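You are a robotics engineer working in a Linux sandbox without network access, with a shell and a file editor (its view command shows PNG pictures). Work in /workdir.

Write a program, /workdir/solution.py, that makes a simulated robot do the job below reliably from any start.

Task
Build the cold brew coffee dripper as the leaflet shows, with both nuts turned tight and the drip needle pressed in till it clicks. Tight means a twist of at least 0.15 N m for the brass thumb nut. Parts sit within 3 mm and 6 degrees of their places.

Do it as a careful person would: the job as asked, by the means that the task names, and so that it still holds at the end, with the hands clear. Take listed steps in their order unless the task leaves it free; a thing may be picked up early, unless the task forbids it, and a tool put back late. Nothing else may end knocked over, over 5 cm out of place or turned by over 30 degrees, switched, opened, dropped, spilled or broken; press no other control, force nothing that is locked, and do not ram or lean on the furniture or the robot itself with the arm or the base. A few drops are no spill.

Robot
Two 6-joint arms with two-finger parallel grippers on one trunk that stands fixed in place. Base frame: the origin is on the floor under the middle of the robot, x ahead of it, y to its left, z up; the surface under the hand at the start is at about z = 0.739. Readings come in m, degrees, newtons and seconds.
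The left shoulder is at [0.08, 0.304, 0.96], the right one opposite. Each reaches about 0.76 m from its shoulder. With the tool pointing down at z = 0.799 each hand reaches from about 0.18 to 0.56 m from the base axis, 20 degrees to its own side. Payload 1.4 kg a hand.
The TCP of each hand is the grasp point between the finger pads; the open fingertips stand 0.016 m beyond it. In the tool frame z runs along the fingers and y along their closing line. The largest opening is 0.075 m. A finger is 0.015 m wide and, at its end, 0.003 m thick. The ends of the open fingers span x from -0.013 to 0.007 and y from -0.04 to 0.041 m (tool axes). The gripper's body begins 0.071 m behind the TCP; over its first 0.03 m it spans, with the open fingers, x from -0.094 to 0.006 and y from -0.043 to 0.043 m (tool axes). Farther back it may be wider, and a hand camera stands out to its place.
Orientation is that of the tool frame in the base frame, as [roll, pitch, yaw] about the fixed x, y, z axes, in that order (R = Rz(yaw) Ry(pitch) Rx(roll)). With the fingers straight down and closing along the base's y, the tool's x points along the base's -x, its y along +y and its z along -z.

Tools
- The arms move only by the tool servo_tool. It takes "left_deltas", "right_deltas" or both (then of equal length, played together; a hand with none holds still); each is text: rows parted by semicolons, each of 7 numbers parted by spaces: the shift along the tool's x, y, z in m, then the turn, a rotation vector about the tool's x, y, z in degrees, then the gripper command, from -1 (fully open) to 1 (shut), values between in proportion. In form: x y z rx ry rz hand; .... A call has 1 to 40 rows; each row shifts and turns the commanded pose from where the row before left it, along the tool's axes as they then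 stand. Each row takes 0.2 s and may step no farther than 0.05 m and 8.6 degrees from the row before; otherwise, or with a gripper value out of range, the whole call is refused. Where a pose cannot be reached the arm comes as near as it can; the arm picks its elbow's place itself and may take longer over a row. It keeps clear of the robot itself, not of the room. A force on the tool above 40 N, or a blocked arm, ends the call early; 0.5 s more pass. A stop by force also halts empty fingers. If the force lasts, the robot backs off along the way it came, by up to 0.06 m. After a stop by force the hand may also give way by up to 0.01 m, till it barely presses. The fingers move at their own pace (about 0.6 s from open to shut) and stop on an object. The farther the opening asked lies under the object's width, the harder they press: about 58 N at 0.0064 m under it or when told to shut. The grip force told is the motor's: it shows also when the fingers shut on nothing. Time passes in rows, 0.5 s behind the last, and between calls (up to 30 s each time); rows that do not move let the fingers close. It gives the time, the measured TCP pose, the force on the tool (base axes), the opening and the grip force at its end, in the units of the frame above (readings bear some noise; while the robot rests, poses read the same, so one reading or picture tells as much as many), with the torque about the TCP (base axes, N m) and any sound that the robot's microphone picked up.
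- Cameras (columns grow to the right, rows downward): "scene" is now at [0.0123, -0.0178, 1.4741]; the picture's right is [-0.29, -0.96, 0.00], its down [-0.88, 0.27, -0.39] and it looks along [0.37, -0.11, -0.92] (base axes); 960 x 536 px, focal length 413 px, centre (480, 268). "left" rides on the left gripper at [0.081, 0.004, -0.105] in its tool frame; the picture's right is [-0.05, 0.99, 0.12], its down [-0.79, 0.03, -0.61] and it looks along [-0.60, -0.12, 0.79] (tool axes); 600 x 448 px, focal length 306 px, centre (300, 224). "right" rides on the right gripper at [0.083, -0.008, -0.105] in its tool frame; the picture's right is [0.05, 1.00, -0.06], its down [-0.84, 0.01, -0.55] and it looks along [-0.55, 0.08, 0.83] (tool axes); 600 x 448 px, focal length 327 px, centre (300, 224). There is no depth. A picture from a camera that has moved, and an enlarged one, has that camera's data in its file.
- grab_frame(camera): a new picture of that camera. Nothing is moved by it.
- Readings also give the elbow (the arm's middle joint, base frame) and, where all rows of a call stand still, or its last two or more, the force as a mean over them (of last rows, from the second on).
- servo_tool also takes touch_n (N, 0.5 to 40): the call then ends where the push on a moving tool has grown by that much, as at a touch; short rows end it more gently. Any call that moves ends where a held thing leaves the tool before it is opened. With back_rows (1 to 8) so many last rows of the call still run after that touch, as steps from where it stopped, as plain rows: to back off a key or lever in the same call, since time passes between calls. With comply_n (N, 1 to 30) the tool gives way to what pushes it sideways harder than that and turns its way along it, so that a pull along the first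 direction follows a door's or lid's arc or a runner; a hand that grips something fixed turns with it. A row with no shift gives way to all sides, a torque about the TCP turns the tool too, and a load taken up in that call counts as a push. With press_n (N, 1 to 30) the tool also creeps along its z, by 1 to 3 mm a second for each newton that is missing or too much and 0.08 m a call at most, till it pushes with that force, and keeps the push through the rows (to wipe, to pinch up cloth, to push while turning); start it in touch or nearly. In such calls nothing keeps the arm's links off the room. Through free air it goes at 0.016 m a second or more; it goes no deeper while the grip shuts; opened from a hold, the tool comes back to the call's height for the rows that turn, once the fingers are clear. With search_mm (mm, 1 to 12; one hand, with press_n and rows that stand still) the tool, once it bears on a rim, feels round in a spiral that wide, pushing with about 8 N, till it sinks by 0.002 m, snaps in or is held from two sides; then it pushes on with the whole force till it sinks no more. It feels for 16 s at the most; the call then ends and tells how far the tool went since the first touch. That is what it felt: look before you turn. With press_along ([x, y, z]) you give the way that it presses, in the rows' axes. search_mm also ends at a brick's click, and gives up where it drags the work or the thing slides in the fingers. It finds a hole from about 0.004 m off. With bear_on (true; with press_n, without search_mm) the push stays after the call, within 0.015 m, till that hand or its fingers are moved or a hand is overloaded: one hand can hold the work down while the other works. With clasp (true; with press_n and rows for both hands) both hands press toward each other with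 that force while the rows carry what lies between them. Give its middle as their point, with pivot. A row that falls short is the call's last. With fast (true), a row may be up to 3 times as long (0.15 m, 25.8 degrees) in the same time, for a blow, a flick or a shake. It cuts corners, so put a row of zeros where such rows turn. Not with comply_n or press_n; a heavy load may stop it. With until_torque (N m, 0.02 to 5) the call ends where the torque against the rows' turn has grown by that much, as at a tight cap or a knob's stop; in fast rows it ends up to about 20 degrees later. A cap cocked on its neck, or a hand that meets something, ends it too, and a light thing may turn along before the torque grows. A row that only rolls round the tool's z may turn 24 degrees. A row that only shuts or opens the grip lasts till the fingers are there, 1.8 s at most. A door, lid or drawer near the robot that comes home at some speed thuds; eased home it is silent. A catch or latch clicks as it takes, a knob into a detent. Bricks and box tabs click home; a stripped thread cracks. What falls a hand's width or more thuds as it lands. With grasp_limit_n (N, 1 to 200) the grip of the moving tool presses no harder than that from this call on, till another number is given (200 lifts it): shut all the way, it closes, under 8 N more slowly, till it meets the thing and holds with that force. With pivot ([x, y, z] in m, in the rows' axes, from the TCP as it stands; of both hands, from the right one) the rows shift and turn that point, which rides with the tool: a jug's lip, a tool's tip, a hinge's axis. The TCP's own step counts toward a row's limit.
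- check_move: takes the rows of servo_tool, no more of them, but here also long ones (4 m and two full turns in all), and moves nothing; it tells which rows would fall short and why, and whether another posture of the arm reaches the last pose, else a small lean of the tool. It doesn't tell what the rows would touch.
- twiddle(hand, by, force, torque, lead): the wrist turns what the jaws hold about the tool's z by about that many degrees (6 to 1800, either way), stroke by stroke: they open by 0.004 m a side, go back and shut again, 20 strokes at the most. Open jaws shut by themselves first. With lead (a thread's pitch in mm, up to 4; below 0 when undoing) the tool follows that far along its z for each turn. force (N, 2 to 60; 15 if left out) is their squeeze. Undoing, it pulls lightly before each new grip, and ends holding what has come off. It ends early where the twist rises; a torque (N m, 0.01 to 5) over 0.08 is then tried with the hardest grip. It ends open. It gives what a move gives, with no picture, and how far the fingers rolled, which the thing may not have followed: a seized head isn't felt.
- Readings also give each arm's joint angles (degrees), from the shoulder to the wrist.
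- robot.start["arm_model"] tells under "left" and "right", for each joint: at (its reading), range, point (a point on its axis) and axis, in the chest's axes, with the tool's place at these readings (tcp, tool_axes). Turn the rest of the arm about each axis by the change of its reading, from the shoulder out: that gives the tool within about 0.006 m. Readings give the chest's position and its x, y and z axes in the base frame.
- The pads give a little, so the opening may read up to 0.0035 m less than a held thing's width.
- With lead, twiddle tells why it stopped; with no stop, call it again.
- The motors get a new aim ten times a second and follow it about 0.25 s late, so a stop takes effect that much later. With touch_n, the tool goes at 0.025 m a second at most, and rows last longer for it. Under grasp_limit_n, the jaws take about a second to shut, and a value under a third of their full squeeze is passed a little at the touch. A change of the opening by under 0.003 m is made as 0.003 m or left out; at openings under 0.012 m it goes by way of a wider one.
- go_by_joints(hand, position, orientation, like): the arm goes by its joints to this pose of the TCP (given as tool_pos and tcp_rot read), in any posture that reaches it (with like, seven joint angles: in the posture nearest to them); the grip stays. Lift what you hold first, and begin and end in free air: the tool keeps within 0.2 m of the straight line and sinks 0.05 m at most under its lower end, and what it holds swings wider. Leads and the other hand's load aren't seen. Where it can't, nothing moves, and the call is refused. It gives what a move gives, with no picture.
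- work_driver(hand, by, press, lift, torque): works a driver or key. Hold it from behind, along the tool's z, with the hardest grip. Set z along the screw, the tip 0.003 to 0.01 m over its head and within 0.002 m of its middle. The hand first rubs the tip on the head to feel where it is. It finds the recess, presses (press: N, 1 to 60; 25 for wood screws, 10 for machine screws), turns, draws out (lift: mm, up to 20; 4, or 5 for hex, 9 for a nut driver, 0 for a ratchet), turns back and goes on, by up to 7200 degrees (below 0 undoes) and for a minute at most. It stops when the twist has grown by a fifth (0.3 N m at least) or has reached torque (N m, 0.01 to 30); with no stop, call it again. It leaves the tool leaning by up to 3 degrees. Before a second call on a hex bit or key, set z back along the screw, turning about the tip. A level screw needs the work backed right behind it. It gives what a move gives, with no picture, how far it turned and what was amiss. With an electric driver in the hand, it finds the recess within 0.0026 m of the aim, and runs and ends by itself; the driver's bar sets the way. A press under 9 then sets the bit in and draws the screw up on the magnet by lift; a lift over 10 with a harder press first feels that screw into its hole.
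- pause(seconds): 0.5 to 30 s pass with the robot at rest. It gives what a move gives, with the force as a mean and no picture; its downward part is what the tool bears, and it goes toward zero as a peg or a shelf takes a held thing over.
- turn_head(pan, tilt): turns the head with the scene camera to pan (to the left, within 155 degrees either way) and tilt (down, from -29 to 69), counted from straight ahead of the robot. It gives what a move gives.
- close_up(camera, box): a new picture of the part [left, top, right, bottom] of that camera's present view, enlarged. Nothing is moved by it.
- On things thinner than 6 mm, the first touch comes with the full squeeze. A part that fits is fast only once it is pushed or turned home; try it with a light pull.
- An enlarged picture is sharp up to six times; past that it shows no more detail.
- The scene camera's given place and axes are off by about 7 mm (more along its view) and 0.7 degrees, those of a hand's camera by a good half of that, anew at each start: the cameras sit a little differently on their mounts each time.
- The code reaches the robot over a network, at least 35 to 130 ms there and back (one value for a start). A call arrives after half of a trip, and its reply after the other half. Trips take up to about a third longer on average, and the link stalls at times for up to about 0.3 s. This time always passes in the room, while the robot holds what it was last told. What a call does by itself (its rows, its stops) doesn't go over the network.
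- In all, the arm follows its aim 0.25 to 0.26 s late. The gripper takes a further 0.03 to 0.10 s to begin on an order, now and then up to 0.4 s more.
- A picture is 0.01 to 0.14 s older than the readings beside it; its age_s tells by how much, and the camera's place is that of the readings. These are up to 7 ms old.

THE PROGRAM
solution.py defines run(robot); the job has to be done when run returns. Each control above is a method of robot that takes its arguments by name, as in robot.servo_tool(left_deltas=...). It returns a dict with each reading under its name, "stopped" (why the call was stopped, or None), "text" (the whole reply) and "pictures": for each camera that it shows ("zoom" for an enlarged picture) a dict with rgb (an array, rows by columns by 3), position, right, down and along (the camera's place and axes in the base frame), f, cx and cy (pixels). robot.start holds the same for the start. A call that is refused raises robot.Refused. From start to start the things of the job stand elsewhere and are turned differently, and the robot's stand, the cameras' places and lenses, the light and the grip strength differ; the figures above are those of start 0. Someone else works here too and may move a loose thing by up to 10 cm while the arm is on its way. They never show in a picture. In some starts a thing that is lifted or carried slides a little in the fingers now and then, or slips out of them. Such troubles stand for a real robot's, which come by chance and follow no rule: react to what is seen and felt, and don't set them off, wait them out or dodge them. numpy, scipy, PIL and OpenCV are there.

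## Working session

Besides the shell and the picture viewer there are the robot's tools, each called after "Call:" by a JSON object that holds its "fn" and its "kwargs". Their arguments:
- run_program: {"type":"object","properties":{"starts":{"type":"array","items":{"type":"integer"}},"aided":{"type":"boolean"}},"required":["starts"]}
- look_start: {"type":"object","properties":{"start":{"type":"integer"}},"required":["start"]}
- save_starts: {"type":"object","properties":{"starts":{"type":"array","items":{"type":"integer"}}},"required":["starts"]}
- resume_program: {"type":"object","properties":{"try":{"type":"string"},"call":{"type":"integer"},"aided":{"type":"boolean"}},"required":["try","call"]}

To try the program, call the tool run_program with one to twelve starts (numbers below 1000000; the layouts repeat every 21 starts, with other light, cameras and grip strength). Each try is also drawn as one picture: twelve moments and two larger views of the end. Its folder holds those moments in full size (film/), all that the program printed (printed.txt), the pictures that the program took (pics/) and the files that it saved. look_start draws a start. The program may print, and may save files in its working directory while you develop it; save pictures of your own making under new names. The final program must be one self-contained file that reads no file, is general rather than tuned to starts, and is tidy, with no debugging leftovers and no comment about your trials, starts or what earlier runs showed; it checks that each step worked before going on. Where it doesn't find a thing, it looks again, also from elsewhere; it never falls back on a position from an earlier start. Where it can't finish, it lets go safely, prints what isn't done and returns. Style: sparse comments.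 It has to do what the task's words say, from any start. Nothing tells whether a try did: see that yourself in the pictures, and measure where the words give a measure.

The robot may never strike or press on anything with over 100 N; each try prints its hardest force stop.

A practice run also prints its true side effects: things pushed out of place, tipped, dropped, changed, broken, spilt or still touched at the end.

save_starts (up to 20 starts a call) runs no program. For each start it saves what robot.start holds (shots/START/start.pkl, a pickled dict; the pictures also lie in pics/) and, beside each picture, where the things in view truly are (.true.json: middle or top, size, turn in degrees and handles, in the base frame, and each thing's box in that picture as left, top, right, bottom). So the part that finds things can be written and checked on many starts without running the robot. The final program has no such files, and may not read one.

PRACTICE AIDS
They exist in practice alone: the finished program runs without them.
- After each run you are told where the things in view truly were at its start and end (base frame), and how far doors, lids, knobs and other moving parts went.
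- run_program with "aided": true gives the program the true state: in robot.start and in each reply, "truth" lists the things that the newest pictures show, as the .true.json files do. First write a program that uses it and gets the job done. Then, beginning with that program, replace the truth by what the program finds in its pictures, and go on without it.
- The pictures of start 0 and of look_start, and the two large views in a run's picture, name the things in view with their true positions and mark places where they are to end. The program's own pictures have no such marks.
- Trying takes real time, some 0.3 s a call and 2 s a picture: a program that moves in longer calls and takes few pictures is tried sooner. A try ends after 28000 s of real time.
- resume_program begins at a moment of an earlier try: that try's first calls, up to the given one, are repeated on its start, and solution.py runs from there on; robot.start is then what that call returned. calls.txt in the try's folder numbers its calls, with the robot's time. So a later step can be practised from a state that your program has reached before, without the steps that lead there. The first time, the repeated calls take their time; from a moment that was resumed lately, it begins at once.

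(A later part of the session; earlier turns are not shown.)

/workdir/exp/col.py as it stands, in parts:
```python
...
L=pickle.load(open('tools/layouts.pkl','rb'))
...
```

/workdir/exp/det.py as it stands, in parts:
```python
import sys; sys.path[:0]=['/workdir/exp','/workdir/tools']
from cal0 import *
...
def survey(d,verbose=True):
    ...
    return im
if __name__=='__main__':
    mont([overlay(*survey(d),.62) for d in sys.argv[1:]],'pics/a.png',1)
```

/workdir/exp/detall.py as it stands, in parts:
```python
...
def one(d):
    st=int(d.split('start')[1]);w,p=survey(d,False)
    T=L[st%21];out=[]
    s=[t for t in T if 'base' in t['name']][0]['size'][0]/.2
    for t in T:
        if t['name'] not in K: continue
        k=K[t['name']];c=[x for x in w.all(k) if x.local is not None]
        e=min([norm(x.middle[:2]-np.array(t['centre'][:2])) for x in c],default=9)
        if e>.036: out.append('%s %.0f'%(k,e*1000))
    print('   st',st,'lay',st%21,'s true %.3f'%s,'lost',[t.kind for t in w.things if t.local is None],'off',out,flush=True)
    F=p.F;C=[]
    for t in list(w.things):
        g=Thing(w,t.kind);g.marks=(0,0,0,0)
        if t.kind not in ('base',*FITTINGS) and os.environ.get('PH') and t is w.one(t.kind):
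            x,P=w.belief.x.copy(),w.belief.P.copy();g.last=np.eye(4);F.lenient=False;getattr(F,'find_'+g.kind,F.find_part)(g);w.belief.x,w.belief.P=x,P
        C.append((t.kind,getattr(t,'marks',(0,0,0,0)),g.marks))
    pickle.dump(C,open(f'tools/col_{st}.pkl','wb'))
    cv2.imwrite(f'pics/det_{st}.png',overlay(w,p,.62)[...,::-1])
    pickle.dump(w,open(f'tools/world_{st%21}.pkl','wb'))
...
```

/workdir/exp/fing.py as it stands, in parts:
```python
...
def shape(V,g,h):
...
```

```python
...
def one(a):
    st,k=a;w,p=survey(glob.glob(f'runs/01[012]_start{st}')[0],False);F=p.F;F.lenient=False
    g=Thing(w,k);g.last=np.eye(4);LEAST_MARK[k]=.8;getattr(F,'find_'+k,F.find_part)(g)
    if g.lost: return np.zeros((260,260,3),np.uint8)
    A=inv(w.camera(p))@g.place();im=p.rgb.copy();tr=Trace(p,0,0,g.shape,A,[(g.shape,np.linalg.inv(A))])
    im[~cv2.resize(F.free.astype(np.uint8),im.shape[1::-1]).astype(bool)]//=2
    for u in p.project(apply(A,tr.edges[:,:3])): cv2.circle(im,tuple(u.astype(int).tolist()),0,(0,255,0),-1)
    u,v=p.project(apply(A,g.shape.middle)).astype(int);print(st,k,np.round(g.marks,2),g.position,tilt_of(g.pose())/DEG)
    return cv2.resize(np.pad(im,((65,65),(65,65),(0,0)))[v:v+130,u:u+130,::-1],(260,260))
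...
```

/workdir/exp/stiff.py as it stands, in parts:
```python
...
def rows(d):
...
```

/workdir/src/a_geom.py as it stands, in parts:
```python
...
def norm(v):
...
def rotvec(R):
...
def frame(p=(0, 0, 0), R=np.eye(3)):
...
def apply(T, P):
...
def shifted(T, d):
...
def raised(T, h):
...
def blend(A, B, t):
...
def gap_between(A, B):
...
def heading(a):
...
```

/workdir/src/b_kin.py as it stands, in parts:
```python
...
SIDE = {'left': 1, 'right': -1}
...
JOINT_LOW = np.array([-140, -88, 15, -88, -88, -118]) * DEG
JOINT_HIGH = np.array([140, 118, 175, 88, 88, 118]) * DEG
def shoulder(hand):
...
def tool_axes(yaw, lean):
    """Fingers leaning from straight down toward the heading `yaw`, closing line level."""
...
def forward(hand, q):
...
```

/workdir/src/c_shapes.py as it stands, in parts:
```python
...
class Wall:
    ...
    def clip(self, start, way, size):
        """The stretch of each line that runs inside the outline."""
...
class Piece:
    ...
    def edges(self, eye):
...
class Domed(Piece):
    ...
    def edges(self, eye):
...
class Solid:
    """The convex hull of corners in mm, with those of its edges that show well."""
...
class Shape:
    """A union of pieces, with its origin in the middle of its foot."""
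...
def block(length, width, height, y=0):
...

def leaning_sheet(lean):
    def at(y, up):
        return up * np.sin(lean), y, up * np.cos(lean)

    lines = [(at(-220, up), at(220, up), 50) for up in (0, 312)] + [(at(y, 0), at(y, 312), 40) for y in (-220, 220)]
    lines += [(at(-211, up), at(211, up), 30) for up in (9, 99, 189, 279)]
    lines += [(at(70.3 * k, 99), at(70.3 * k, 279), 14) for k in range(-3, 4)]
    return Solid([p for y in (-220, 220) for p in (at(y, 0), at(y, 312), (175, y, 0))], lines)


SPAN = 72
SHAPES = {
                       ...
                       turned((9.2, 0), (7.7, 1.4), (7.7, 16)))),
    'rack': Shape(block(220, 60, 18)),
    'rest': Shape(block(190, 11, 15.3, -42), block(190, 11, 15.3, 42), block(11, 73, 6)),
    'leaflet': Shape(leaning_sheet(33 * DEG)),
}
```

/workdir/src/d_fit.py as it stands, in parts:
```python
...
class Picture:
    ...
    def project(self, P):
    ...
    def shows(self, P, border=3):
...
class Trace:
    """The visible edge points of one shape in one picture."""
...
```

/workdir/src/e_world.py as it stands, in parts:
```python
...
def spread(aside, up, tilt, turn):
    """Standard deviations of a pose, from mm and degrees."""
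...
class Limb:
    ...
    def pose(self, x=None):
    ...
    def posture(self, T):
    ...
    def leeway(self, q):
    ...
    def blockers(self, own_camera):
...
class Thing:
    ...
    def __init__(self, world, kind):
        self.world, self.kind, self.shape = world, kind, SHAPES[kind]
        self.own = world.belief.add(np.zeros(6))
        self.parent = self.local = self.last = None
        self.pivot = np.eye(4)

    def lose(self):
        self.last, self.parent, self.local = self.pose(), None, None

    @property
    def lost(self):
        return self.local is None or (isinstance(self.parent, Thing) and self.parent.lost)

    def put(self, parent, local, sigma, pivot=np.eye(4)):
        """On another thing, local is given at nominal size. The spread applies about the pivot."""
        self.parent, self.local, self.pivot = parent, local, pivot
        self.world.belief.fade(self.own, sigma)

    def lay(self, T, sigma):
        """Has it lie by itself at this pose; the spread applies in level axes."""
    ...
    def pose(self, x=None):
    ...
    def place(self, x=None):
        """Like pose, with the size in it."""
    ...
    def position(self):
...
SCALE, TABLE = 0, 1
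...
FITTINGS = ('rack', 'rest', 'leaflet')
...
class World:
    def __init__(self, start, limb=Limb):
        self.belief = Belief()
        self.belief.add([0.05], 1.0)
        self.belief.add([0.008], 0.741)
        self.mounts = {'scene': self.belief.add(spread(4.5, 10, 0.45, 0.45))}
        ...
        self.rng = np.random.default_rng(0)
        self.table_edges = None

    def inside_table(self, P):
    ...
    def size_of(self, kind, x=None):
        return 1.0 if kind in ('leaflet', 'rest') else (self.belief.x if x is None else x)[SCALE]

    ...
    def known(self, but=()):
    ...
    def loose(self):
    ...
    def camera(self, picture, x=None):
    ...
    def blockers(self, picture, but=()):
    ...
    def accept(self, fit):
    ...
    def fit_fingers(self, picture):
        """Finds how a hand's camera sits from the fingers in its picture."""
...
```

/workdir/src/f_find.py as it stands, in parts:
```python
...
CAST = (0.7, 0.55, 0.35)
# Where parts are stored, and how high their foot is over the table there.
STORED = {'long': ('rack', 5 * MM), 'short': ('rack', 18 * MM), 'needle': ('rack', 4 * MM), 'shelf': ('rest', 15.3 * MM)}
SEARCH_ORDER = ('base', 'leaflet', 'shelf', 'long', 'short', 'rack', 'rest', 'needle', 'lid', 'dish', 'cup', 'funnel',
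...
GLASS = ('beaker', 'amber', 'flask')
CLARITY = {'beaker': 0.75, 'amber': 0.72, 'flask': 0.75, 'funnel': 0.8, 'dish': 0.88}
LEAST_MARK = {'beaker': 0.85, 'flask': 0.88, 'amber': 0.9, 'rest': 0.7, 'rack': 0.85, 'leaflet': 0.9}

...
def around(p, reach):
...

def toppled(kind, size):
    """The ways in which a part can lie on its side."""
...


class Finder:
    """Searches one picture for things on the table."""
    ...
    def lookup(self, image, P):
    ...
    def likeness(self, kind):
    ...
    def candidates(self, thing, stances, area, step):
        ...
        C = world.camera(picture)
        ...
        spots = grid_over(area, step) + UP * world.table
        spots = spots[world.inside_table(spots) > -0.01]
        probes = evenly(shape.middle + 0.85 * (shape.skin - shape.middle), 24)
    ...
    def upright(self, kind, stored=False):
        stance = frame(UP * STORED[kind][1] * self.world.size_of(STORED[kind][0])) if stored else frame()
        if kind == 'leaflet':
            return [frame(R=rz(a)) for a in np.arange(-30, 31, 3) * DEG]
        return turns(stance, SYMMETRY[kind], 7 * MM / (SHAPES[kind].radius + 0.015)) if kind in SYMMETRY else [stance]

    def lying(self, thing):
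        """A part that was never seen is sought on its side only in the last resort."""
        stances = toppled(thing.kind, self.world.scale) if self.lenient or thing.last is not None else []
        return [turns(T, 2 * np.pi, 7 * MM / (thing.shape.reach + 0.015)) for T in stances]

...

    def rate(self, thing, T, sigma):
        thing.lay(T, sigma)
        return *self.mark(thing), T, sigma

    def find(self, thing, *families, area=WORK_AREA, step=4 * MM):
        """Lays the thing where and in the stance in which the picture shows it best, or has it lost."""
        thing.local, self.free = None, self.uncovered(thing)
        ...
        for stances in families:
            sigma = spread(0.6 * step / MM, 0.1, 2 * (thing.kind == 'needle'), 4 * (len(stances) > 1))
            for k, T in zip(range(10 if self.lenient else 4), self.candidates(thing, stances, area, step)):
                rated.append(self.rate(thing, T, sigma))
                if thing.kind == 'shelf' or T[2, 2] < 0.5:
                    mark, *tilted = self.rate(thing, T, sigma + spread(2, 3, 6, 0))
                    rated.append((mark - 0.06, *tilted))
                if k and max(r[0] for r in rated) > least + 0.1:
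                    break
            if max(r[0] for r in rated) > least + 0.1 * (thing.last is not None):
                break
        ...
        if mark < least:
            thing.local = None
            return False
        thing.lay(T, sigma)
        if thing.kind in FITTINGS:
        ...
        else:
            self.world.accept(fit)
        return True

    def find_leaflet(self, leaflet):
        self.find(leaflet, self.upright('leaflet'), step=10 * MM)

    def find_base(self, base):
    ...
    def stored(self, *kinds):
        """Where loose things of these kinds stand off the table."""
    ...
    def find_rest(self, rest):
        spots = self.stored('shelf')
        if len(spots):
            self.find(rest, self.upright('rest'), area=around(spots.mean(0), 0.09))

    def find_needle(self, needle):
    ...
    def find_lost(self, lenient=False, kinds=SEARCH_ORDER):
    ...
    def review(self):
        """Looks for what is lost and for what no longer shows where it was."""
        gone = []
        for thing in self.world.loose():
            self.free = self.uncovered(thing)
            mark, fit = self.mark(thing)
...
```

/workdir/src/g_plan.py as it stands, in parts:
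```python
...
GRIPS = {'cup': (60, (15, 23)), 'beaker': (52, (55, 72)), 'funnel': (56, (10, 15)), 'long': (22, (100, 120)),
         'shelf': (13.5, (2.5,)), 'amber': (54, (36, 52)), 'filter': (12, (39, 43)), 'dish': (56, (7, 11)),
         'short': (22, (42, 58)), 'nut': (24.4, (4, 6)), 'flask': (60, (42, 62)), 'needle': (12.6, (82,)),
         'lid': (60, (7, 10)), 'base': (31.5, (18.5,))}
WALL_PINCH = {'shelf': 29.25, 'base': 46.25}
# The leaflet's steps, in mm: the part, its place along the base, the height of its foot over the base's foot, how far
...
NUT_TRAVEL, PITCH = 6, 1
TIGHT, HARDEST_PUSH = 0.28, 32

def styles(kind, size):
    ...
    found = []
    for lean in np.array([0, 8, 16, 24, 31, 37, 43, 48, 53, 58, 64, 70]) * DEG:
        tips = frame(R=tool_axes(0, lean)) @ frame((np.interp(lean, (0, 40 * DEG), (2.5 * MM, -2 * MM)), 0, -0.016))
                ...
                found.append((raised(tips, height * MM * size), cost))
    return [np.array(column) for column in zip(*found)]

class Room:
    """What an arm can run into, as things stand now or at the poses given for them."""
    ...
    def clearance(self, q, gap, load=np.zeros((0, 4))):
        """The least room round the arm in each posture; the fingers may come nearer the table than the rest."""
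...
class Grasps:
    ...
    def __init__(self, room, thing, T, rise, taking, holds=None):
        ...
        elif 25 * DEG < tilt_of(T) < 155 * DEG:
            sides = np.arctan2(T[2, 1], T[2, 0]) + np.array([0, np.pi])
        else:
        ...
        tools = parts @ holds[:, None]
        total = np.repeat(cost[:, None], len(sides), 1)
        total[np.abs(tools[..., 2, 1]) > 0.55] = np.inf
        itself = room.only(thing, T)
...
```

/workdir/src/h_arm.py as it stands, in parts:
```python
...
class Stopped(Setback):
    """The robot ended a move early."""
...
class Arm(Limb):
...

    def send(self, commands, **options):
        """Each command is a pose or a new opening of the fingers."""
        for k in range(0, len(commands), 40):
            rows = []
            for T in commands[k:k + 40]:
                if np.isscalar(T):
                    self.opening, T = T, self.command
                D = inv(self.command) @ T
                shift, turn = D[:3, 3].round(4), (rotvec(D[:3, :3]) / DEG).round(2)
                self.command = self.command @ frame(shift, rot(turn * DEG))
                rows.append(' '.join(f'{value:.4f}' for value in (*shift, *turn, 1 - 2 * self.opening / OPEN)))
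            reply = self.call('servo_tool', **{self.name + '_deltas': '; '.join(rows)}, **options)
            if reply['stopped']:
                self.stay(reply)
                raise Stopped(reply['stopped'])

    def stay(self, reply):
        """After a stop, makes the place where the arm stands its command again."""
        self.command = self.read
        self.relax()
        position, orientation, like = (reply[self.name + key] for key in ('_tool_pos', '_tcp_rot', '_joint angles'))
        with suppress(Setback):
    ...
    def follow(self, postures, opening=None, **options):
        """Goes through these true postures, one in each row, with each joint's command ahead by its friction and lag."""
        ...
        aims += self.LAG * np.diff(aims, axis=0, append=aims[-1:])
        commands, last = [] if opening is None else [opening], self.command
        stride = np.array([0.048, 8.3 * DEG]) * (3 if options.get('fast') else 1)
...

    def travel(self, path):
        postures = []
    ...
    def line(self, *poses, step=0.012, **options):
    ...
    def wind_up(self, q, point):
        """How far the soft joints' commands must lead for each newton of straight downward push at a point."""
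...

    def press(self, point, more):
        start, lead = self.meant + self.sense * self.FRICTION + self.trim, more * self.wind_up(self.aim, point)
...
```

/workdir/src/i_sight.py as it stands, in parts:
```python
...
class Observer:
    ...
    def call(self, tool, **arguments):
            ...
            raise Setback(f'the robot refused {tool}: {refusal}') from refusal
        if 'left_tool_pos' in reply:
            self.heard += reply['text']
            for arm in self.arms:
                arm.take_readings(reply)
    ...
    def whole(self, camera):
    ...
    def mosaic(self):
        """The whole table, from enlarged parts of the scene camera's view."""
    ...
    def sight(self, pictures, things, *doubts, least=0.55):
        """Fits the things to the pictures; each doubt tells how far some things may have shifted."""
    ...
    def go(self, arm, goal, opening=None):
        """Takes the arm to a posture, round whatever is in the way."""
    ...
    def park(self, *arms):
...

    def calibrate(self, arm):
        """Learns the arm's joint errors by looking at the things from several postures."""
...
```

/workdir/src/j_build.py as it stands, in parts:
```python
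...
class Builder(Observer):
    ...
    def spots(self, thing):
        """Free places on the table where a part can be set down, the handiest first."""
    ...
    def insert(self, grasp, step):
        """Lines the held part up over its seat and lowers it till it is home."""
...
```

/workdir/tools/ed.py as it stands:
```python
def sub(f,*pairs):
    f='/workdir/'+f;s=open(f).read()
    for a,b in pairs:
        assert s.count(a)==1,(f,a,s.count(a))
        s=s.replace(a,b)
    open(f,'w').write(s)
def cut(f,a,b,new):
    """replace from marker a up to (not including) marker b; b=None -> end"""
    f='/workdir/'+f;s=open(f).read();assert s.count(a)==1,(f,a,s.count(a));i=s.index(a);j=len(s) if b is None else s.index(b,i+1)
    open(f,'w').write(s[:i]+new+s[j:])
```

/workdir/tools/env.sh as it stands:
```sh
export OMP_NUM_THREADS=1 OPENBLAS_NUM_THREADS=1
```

View /tmp/m.png

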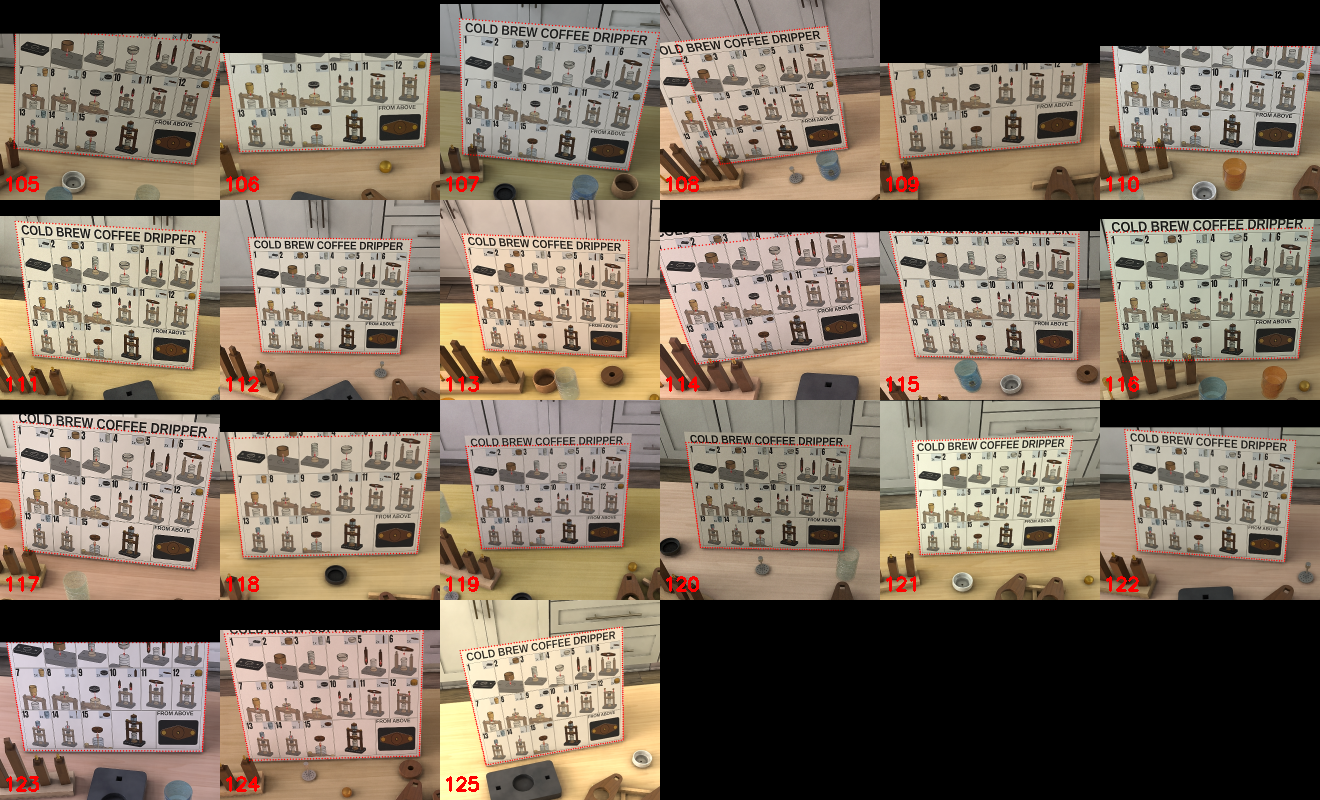

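```bash
cd /workdir && . tools/env.sh && python - <<'E'
import sys;sys.path.insert(0,'tools')
from ed import *
cut('src/c_shapes.py','def leaning_sheet(lean):','SPAN = 72','')
sub('src/c_shapes.py',("Shape(leaning_sheet(33 * DEG))","Shape(Solid([(x, y, z) for y in (-226, 226) for x, z in ((-2, 0), (156, 274), (175, 0))]))"))
sub('src/e_world.py',("        self.table_edges = None\n","        self.table_edges, self.own_sizes = None, {'leaflet': 1.0, 'rest': 1.0}\n"),
("return 1.0 if kind in ('leaflet', 'rest') else (self.belief.x if x is None else x)[SCALE]","return self.own_sizes.get(kind, (self.belief.x if x is None else x)[SCALE])"))
sub('src/f_find.py',(", 'rack': 0.85, 'leaflet': 0.9}",", 'rack': 0.85}"),
('''        if kind == 'leaflet':
            return [frame(R=rz(a)) for a in np.arange(-30, 31, 3) * DEG]
''',''),
('''        self.find(leaflet, self.upright('leaflet'), step=10 * MM)
''','''        """Its foot is the straight line where paper begins, and it reaches as far aside as the paper over that line."""
        world, back, found = self.world, inv(self.world.camera(self.picture)), []
        aside, far = np.arange(-0.7, 0.7, 0.005)[:, None], np.arange(0.45, 1, 0.003)[:, None, None]
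        for yaw in np.arange(-30, 30.1, 0.5) * DEG:
            P = far * heading(yaw) + aside * heading(yaw + np.pi / 2) + UP * world.table
            paper = self.lookup(self.likeness('leaflet'), apply(back, P))
            onset = (paper[3:-1] + paper[4:] - paper[:-4] - paper[1:-3]) / 2 * (world.inside_table(P[2:-2]) > 0.04)
            gain, row, _, _ = best_run(onset - 0.2)
            found.append((gain, yaw, P[row + 2]))
        gain, yaw, foot = max(found)
        sheet = foot + np.linspace(0.01, 0.16, 30)[:, None, None] * (rz(yaw) @ ry(30 * DEG) @ UP)
        paper = np.percentile(self.lookup(self.likeness('leaflet'), apply(back, sheet)), [70], axis=0)
        _, _, a, b = best_run(paper - 0.45)
        if gain > 20:
            world.own_sizes['leaflet'] = np.clip(norm(foot[b] - foot[a]) / 0.44, 0.85, 1.15)
            leaflet.lay(frame((foot[a] + foot[b]) / 2, rz(yaw)), np.zeros(6))
'''),
('''def toppled(kind, size):''','''def best_run(rows):
    """The sum, row, start and end of the stretch that adds up to most."""
    sums = rows.cumsum(1)
    gains = sums - np.minimum.accumulate(sums, 1)
    row, end = np.unravel_index(gains.argmax(), gains.shape)
    return gains[row, end], row, sums[row, :end + 1].argmin(), end


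def toppled(kind, size):'''),
("spots = spots[world.inside_table(spots) > -0.01]","spots = spots[world.inside_table(spots) > 0.005]"),
("        for thing in self.world.loose():\n            self.free","        for thing in [t for t in self.world.loose() if t.kind != 'leaflet']:\n            self.free"),
)
E
cat > exp/leaf.py <<'E'
import sys; sys.path[:0]=['/workdir/exp','/workdir/tools']
from det import *
import glob,f_find
Finder.find_lost=lambda s,l,f=Finder.find_lost:f(s,l,('base','leaflet','shelf'))
def one(st):
    w,p=survey(glob.glob(f'runs/01[012]_start{st}')[0],False);g=w.one('rest');p.F.lenient=True;LEAST_MARK['rest']=.3;M=[]
    for s in (.92,.96,1,1.04,1.08,1.12):
        w.own_sizes['rest']=s;g.local=None;p.F.find_rest(g);M.append((round(float(g.marks[0]),2),s))
    w.own_sizes['rest']=max(M)[1];g.local=None;p.F.find_rest(g)
    print('#',st,'leaflet %.3f'%(w.own_sizes['leaflet']*.44),w.one('leaflet').position[:2],'s %.2f'%w.scale,[m for m,_ in M],max(M),flush=True)
    A=inv(w.camera(p))@g.place();im=p.rgb.copy();tr=Trace(p,0,0,g.shape,A,w.blockers(p))
    for u in p.project(apply(A,tr.edges[:,:3])): cv2.circle(im,tuple(u.astype(int).tolist()),1,(255,0,0),-1)
    u,v=p.project(apply(A,g.shape.middle)).astype(int)
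    im=cv2.resize(np.pad(im,((200,200),(200,200),(0,0)))[v:v+400,u:u+400,::-1],(330,330),interpolation=cv2.INTER_AREA)
    return cv2.putText(im,str(st),(3,320),0,.6,(0,0,255),2)
if __name__=='__main__':
    from multiprocessing import Pool
    with Pool(2) as P: I=P.map(one,range(105,126),1)
    I=I[::2]+[I[1]]
    cv2.imwrite('/tmp/m.png',np.vstack([np.hstack(I[k:k+4]) for k in (0,4,8)]))
E
timeout 500 python exp/leaf.py | grep -v runs/
```

```text
# 105 leaflet 0.435 [ 0.67 -0.12] s 0.93 [0.91, 0.99, 0.98, 0.98, 0.83, 0.79] (0.99, 0.96)
# 106 leaflet 0.430 [0.73 0.03] s 1.08 [0.99, 0.94, 0.76, 0.75, 0.73, 0.77] (0.99, 0.92)
# 107 leaflet 0.455 [ 0.65 -0.06] s 1.00 [1.01, 1.0, 0.67, 0.73, 0.68, 0.69] (1.01, 0.92)
# 108 leaflet 0.415 [0.64 0.34] s 0.91 [1.0, 1.0, 0.83, 0.81, 0.85, 0.82] (1.0, 0.96)
# 109 leaflet 0.425 [ 0.74 -0.09] s 0.97 [0.87, 0.72, 0.69, 0.69, 0.7, 0.64] (0.87, 0.92)
# 110 leaflet 0.425 [0.72 0.01] s 0.94 [1.04, 1.03, 0.66, 0.74, 0.62, 0.74] (1.04, 0.92)
# 111 leaflet 0.465 [0.72 0.15] s 1.06 [0.85, 0.86, 0.83, 0.81, 0.86, 0.86] (0.86, 1.12)
# 112 leaflet 0.430 [0.72 0.02] s 0.95 [0.9, 0.9, 0.83, 0.79, 0.75, 0.74] (0.9, 0.96)
# 113 leaflet 0.425 [0.66 0.22] s 1.04 [0.91, 0.84, 0.84, 0.78, 0.72, 0.65] (0.91, 0.92)
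# 114 leaflet 0.415 [0.68 0.26] s 1.05 [0.96, 0.97, 0.95, 0.95, 0.79, 0.78] (0.97, 0.96)
# 115 leaflet 0.455 [0.74 0.22] s 0.94 [1.08, 1.07, 0.76, 0.87, 0.76, 0.84] (1.08, 0.92)
# 116 leaflet 0.440 [ 0.65 -0.02] s 1.01 [0.64, 0.75, 1.06, 1.05, 0.81, 0.81] (1.06, 1)
# 118 leaflet 0.455 [ 0.73 -0.03] s 0.97 [1.05, 0.93, 0.86, 0.8, 0.71, 0.67] (1.05, 0.92)
# 117 leaflet 0.460 [0.66 0.06] s 1.03 [0.69, 0.93, 0.91, 0.73, 0.71, 0.69] (0.93, 0.96)
# 120 leaflet 0.405 [0.68 0.1 ] s 1.02 [0.78, 0.81, 1.01, 0.76, 0.74, 0.7] (1.01, 1)
# 119 leaflet 0.405 [0.64 0.04] s 0.99 [1.04, 0.63, 0.76, 0.72, 0.66, 0.72] (1.04, 0.92)
# 122 leaflet 0.395 [0.72 0.12] s 1.08 [1.01, 1.0, 0.78, 0.86, 0.79, 0.82] (1.01, 0.92)
# 121 leaflet 0.420 [ 0.73 -0.13] s 1.01 [0.76, 0.71, 0.7, 0.71, 0.7, 0.73] (0.76, 0.92)
# 124 leaflet 0.430 [0.69 0.13] s 0.94 [1.03, 0.94, 0.87, 0.81, 0.81, 0.76] (1.03, 0.92)
# 123 leaflet 0.430 [0.72 0.1 ] s 0.95 [0.98, 1.06, 1.06, 0.82, 0.8, 0.78] (1.06, 1)
# 125 leaflet 0.420 [ 0.68 -0.03] s 0.94 [0.69, 0.63, 0.61, 0.66, 0.69, 0.76] (0.76, 1.12)
```

View /tmp/m.png

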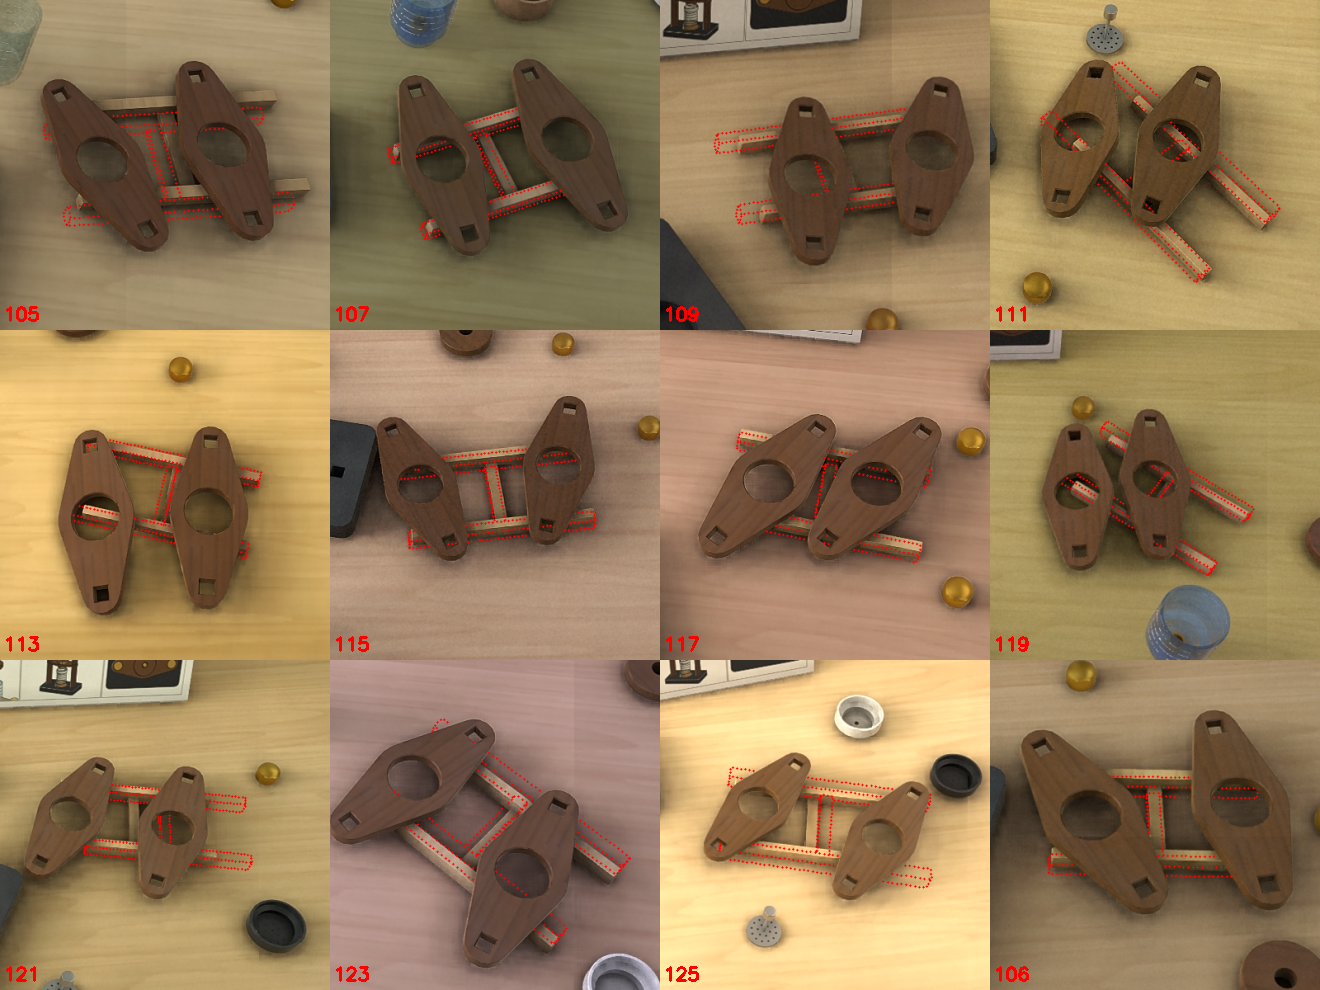

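```bash
cd /workdir && . tools/env.sh && python - <<'E'
import sys; sys.path[:0]=['/workdir/exp','/workdir/tools','/workdir/src']
from col import K,L
import numpy as np
for lay in range(21):
    T=L[lay];b=[t for t in T if 'base' in t['name']][0];s=b['size'][0]/.2;z=b['foot_top_z'][0]
    g=lambda n:[t for t in T if t['name']==n]
    P=np.array([t['centre'][:2] for t in g('long post')+g('short post')]);d=np.linalg.norm(P[:,None]-P,axis=2).max()/3
    print(lay,'s %.3f'%s,'pitch/s %.1f'%(d/s*1000),*['%s %s'%(n.split()[0],[round((t['foot_top_z'][0]-z)*1000) for t in g(n)]) for n in ('dripper shelf','long post','short post','drip needle')],'tilt',[t['tilt'] for t in g('dripper shelf')])
E
```

```text
0 s 0.935 pitch/s 46.3 dripper [15, 15] long [5, 5] short [17, 17] drip [] tilt [0, 0]
1 s 1.080 pitch/s 45.9 dripper [16, 16] long [6, 6] short [20, 20] drip [] tilt [0, 0]
2 s 1.020 pitch/s 46.2 dripper [17, 17] long [6, 6] short [19, 19] drip [] tilt [0, 0]
3 s 0.935 pitch/s 46.1 dripper [15, 15] long [6, 6] short [18, 18] drip [] tilt [0, 0]
4 s 0.955 pitch/s 45.8 dripper [16, 16] long [5, 5] short [18, 18] drip [] tilt [0, 0]
5 s 0.935 pitch/s 46.0 dripper [16, 16] long [6, 6] short [18, 18] drip [] tilt [0, 0]
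6 s 1.055 pitch/s 45.9 dripper [-6, 16] long [7, 7] short [21, 21] drip [] tilt [16, 0]
7 s 0.960 pitch/s 45.9 dripper [15, 15] long [6, 6] short [18, 18] drip [] tilt [0, 0]
8 s 1.070 pitch/s 46.1 dripper [-4, 15] long [7, 7] short [21, 21] drip [5] tilt [14, 0]
9 s 1.060 pitch/s 45.9 dripper [15, -3] long [7, 7] short [20, 20] drip [] tilt [0, 9]
10 s 0.930 pitch/s 46.4 dripper [16, 16] long [5, 5] short [18, 18] drip [] tilt [0, 0]
11 s 1.025 pitch/s 46.1 dripper [17, 17] long [6, 6] short [19, 19] drip [] tilt [0, 0]
12 s 1.015 pitch/s 45.9 dripper [15, 15] long [6, 6] short [19, 19] drip [] tilt [0, 0]
13 s 0.955 pitch/s 45.8 dripper [15, -3] long [6, 6] short [18, 18] drip [] tilt [0, 24]
14 s 1.025 pitch/s 45.9 dripper [-6, 15] long [6, 6] short [19, 19] drip [] tilt [15, 0]
15 s 0.995 pitch/s 46.2 dripper [16, 16] long [6, 6] short [19, 19] drip [] tilt [0, 0]
16 s 1.020 pitch/s 46.0 dripper [16, 16] long [6, 6] short [19, 19] drip [] tilt [0, 0]
17 s 1.055 pitch/s 46.2 dripper [16, 16] long [7, 7] short [20, 20] drip [] tilt [0, 0]
18 s 0.935 pitch/s 46.1 dripper [16, 16] long [6, 6] short [18, 18] drip [] tilt [0, 0]
19 s 0.930 pitch/s 46.1 dripper [17, 17] long [6, 6] short [18, 18] drip [] tilt [0, 0]
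20 s 0.955 pitch/s 47.5 dripper [17, 17] long [6, 6] short [18, 18] drip [] tilt [0, 0]
```

```bash
cd /workdir && . tools/env.sh && python - <<'E'
import sys;sys.path.insert(0,'tools')
from ed import *
sub('src/c_shapes.py',("block(220, 60, 18)","block(220, 60, 18.8)"),("block(190, 11, 15.3, -42), block(190, 11, 15.3, 42), block(11, 73, 6)","block(184, 10.5, 15.5, -40), block(184, 10.5, 15.5, 40), block(10.5, 69.5, 6)"))
sub('src/f_find.py',
("{'long': ('rack', 5 * MM), 'short': ('rack', 18 * MM), 'needle': ('rack', 4 * MM), 'shelf': ('rest', 15.3 * MM)}","{'long': ('rack', 6), 'short': ('rack', 18.8), 'needle': ('rack', 4.7), 'shelf': ('rest', 16)}"),
("# Where parts are stored, and how high their foot is over the table there.","# Where parts are stored, and how many mm their foot is over the table there."),
("frame(UP * STORED[kind][1] * self.world.size_of(STORED[kind][0])) if stored","frame(UP * STORED[kind][1] * MM * (1 if kind == 'shelf' else self.world.scale)) if stored"),
("spread(0.6 * step / MM, 0.1, 2 *","spread(0.6 * step / MM, 0.8 if thing.kind == 'shelf' else 0.2, 2 *"),
('''        spots = self.stored('shelf')
        if len(spots):
            self.find(rest, self.upright('rest'), area=around(spots.mean(0), 0.09))
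''','''        def mark_at(size):
            self.world.own_sizes['rest'] = size
            return self.find(rest, self.upright('rest'), area=around(spots.mean(0), 0.09))

        spots = self.stored('shelf')
        if len(spots):
            mark_at(max((0.95, 1.0, 1.05), key=mark_at))
'''),
("shows it best, or has it lost.","shows it best and gives its mark, or has it lost."),
('''            thing.local = None
            return False
''','''            thing.local = None
            return 0
'''),
('''            self.world.accept(fit)
        return True
''','''            self.world.accept(fit)
        return mark
'''),
("                rated.append(self.rate(thing, T, sigma))\n","                rated.append(self.rate(thing, T, sigma, 0.03 * (T[2, 2] < 0.5)))\n"),
('''                    mark, *tilted = self.rate(thing, T, sigma + spread(2, 3, 6, 0))
                    rated.append((mark - 0.06, *tilted))
''','''                    rated.append(self.rate(thing, T, sigma + spread(2, 3, 6, 0), 0.04 + 0.06 * (T[2, 2] < 0.5)))
'''),
('''    def rate(self, thing, T, sigma):
        thing.lay(T, sigma)
        return *self.mark(thing), T, sigma
''','''    def rate(self, thing, T, sigma, handicap):
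        thing.lay(T, sigma)
        mark, fit = self.mark(thing)
        return mark - handicap, fit, T, sigma
'''),
('''        """A part that was never seen is sought on its side only in the last resort."""
        stances = toppled(thing.kind, self.world.scale) if self.lenient or thing.last is not None else []
''','''        stances = toppled(thing.kind, self.world.scale) if thing.astray else []
'''),
("least + 0.1 * (thing.last is not None)","least + 0.1 * thing.astray"),
)
sub('src/e_world.py',("        self.pivot = np.eye(4)\n\n    def lose","        self.pivot, self.astray = np.eye(4), False\n\n    def lose"),
("        self.last, self.parent, self.local = self.pose(), None, None\n","        self.last = self.last if self.lost else self.pose()\n        self.parent, self.local, self.astray = None, None, True\n"))
sub('exp/detall.py',("g.last=np.eye(4)","g.astray=True"))

sub('src/g_plan.py',(", 'base': (31.5, (18.5,))}","}"),("WALL_PINCH = {'shelf': 29.25, 'base': 46.25}","SHELF_WALL = 29.25"),
("TIGHT, HARDEST_PUSH = 0.28, 32","TIGHT, HARDEST_PUSH = 0.28, 30"))
cut('src/g_plan.py',"    for lean in np.array([0, 8, 16","    return [np.array(column)",'''    for lean in np.array([0, 8, 16, 24, 31, 37, 43, 48, 53, 58, 64, 70, 80, 90, 105, -75, -90]) * DEG:
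        tips = frame(R=tool_axes(0, lean)) @ frame((np.interp(lean, (0, 40 * DEG), (2.5 * MM, -2 * MM)), 0, -0.016))
        tips[0, 3] += np.sign(lean) * np.interp(abs(lean) / DEG, (48, 64), (0, 3 * MM))
        for k, height in enumerate(GRIPS[kind][1]):
            cost = ((lean - 10 * DEG) / (45 * DEG)) ** 2 + 0.3 * k
            if kind == 'shelf':
                found += [(frame(R=rz(a * DEG)) @ shifted(tips, np.array([0, side * SHELF_WALL, height]) * MM * size),
                           cost + abs(a) / 40) for side in (-1, 1) for a in (-14, 0, 14) if 0 <= lean < 60 * DEG]
            else:
                found.append((raised(tips, height * MM * size), cost))
''')
sub('src/g_plan.py',("sides = np.arctan2(T[2, 1], T[2, 0]) + np.array([0, np.pi])","sides = np.arctan2(T[2, 1], T[2, 0]) + np.arange(0, 6.2, 15 * DEG)"),
("        total = np.repeat(cost[:, None], len(sides), 1)\n","        total = cost[:, None] + 12 * tools[..., 2, 1] ** 2\n"))

cut('src/h_arm.py',"    def send(self, commands","    def stay(",'''    def send(self, commands, **options):
        """Each command is a pose or a new opening of the fingers."""
        rows, now, stride = [], self.command, np.array([0.048, 8.3 * DEG]) * (3 if options.get('fast') else 1)
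        for T in commands:
            if np.isscalar(T):
                self.opening, T = T, now
            last, count = now, 1 + int(np.max(gap_between(now, T) / stride))
            for k in range(count):
                D = inv(now) @ blend(last, T, (k + 1) / count)
                shift, turn = D[:3, 3].round(4), (rotvec(D[:3, :3]) / DEG).round(2)
                now = now @ frame(shift, rot(turn * DEG))
                rows.append((' '.join(f'{value:.4f}' for value in (*shift, *turn, 1 - 2 * self.opening / OPEN)), now))
        for k in range(0, len(rows), 40):
            texts, poses = zip(*rows[k:k + 40])
            reply = self.call('servo_tool', **{self.name + '_deltas': '; '.join(texts)}, **options)
            self.command = poses[-1]
            if reply['stopped']:
                self.stay(reply)
                raise Stopped(reply['stopped'])

''')
cut('src/h_arm.py',"        commands, last = [] if opening","    def travel(",'''        self.send([opening] * (opening is not None) + list(forward(self.name, np.clip(aims, JOINT_LOW, JOINT_HIGH))), **options)

''')
cut('src/h_arm.py',"    def press(self","    @property\n    def twisting",'''    def press(self, T, point, more):
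        """Aims at T and pushes down on the point by so many newtons more."""
        q = self.posture(T)
        self.trim = self.trim + more * self.wind_up(q, point)
        self.trim[3:] += 0.5 * np.clip(self.meant - self.q, -DEG, DEG)[3:]
        self.follow([q] * 3)

''')
sub('src/h_arm.py',('''TIPS = ''','''class Astray(Setback):
    """A thing isn't where it was thought to be."""


TIPS = '''))
sub('src/i_sight.py',('''        if 'left_tool_pos' in reply:
            self.heard += reply['text']
''','''        self.heard += str(reply.get('heard', ''))
        if 'left_tool_pos' in reply:
'''))
cut('src/i_sight.py',"    def calibrate(self, arm):",None,'''    def look_around(self, arm, stray=0):
        """Looks over the table from several postures, which also tells the arm's joint errors."""
        world, side = self.world, SIDE[arm.name]
        for swing, lean, turn in np.array([(5, 0, -10), (-10, 20, -35), (-50, 5, 45)]) + world.rng.normal(0, stray, (3, 3)):
            a = side * swing * DEG
            T = frame(shoulder(arm.name) + 0.26 * heading(a) + UP * 0.045, tool_axes(a + side * turn * DEG, abs(lean) * DEG))
            q = arm.posture(T)
            if arm.leeway(q) < 0 or Room(world, arm).clearance(q, OPEN) < 0.025:
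                continue
            self.go(arm, q)
            picture = self.whole(arm.name)
            back = inv(world.camera(picture))
            seen = [t for t in world.known() if t.kind not in (*FITTINGS, *GLASS) and picture.shows(apply(back, t.middle), 25)]
            seen = sorted(seen, key=lambda t: -t.shape.reach / norm(apply(back, t.middle)))[:8]
            if seen:
                self.sight([picture], seen, {}, {})
            if len(world.known()) < len(world.things):
                Finder(world, picture).find_lost()
        self.park(arm)

    def survey(self):
        world = self.world
        for arm in self.arms:
            world.fit_fingers(self.views[arm.name])
            arm.travel([arm.aim, arm.parked])
        self.call('turn_head', pan=0, tilt=56)
        self.call('pause', seconds=0.5)
        finder = Finder(world, self.mosaic())
        finder.find_lost()
        for arm in self.arms:
            self.look_around(arm)
        finder.find_lost(lenient=True)

    def search(self, stray):
        """Looks over the table from the head and, while a part is missing, with the hands' cameras."""
        def missing():
            return {t.kind for t in self.world.things if t.lost and t.astray}

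        self.park(*self.arms)
        finder = Finder(self.world, self.mosaic())
        finder.review()
        for arm in self.arms:
            if missing() and not arm.load:
                self.look_around(arm, stray)
        finder.find_lost(lenient=True, kinds=missing())
''')
E
```

```text
(no output)
```

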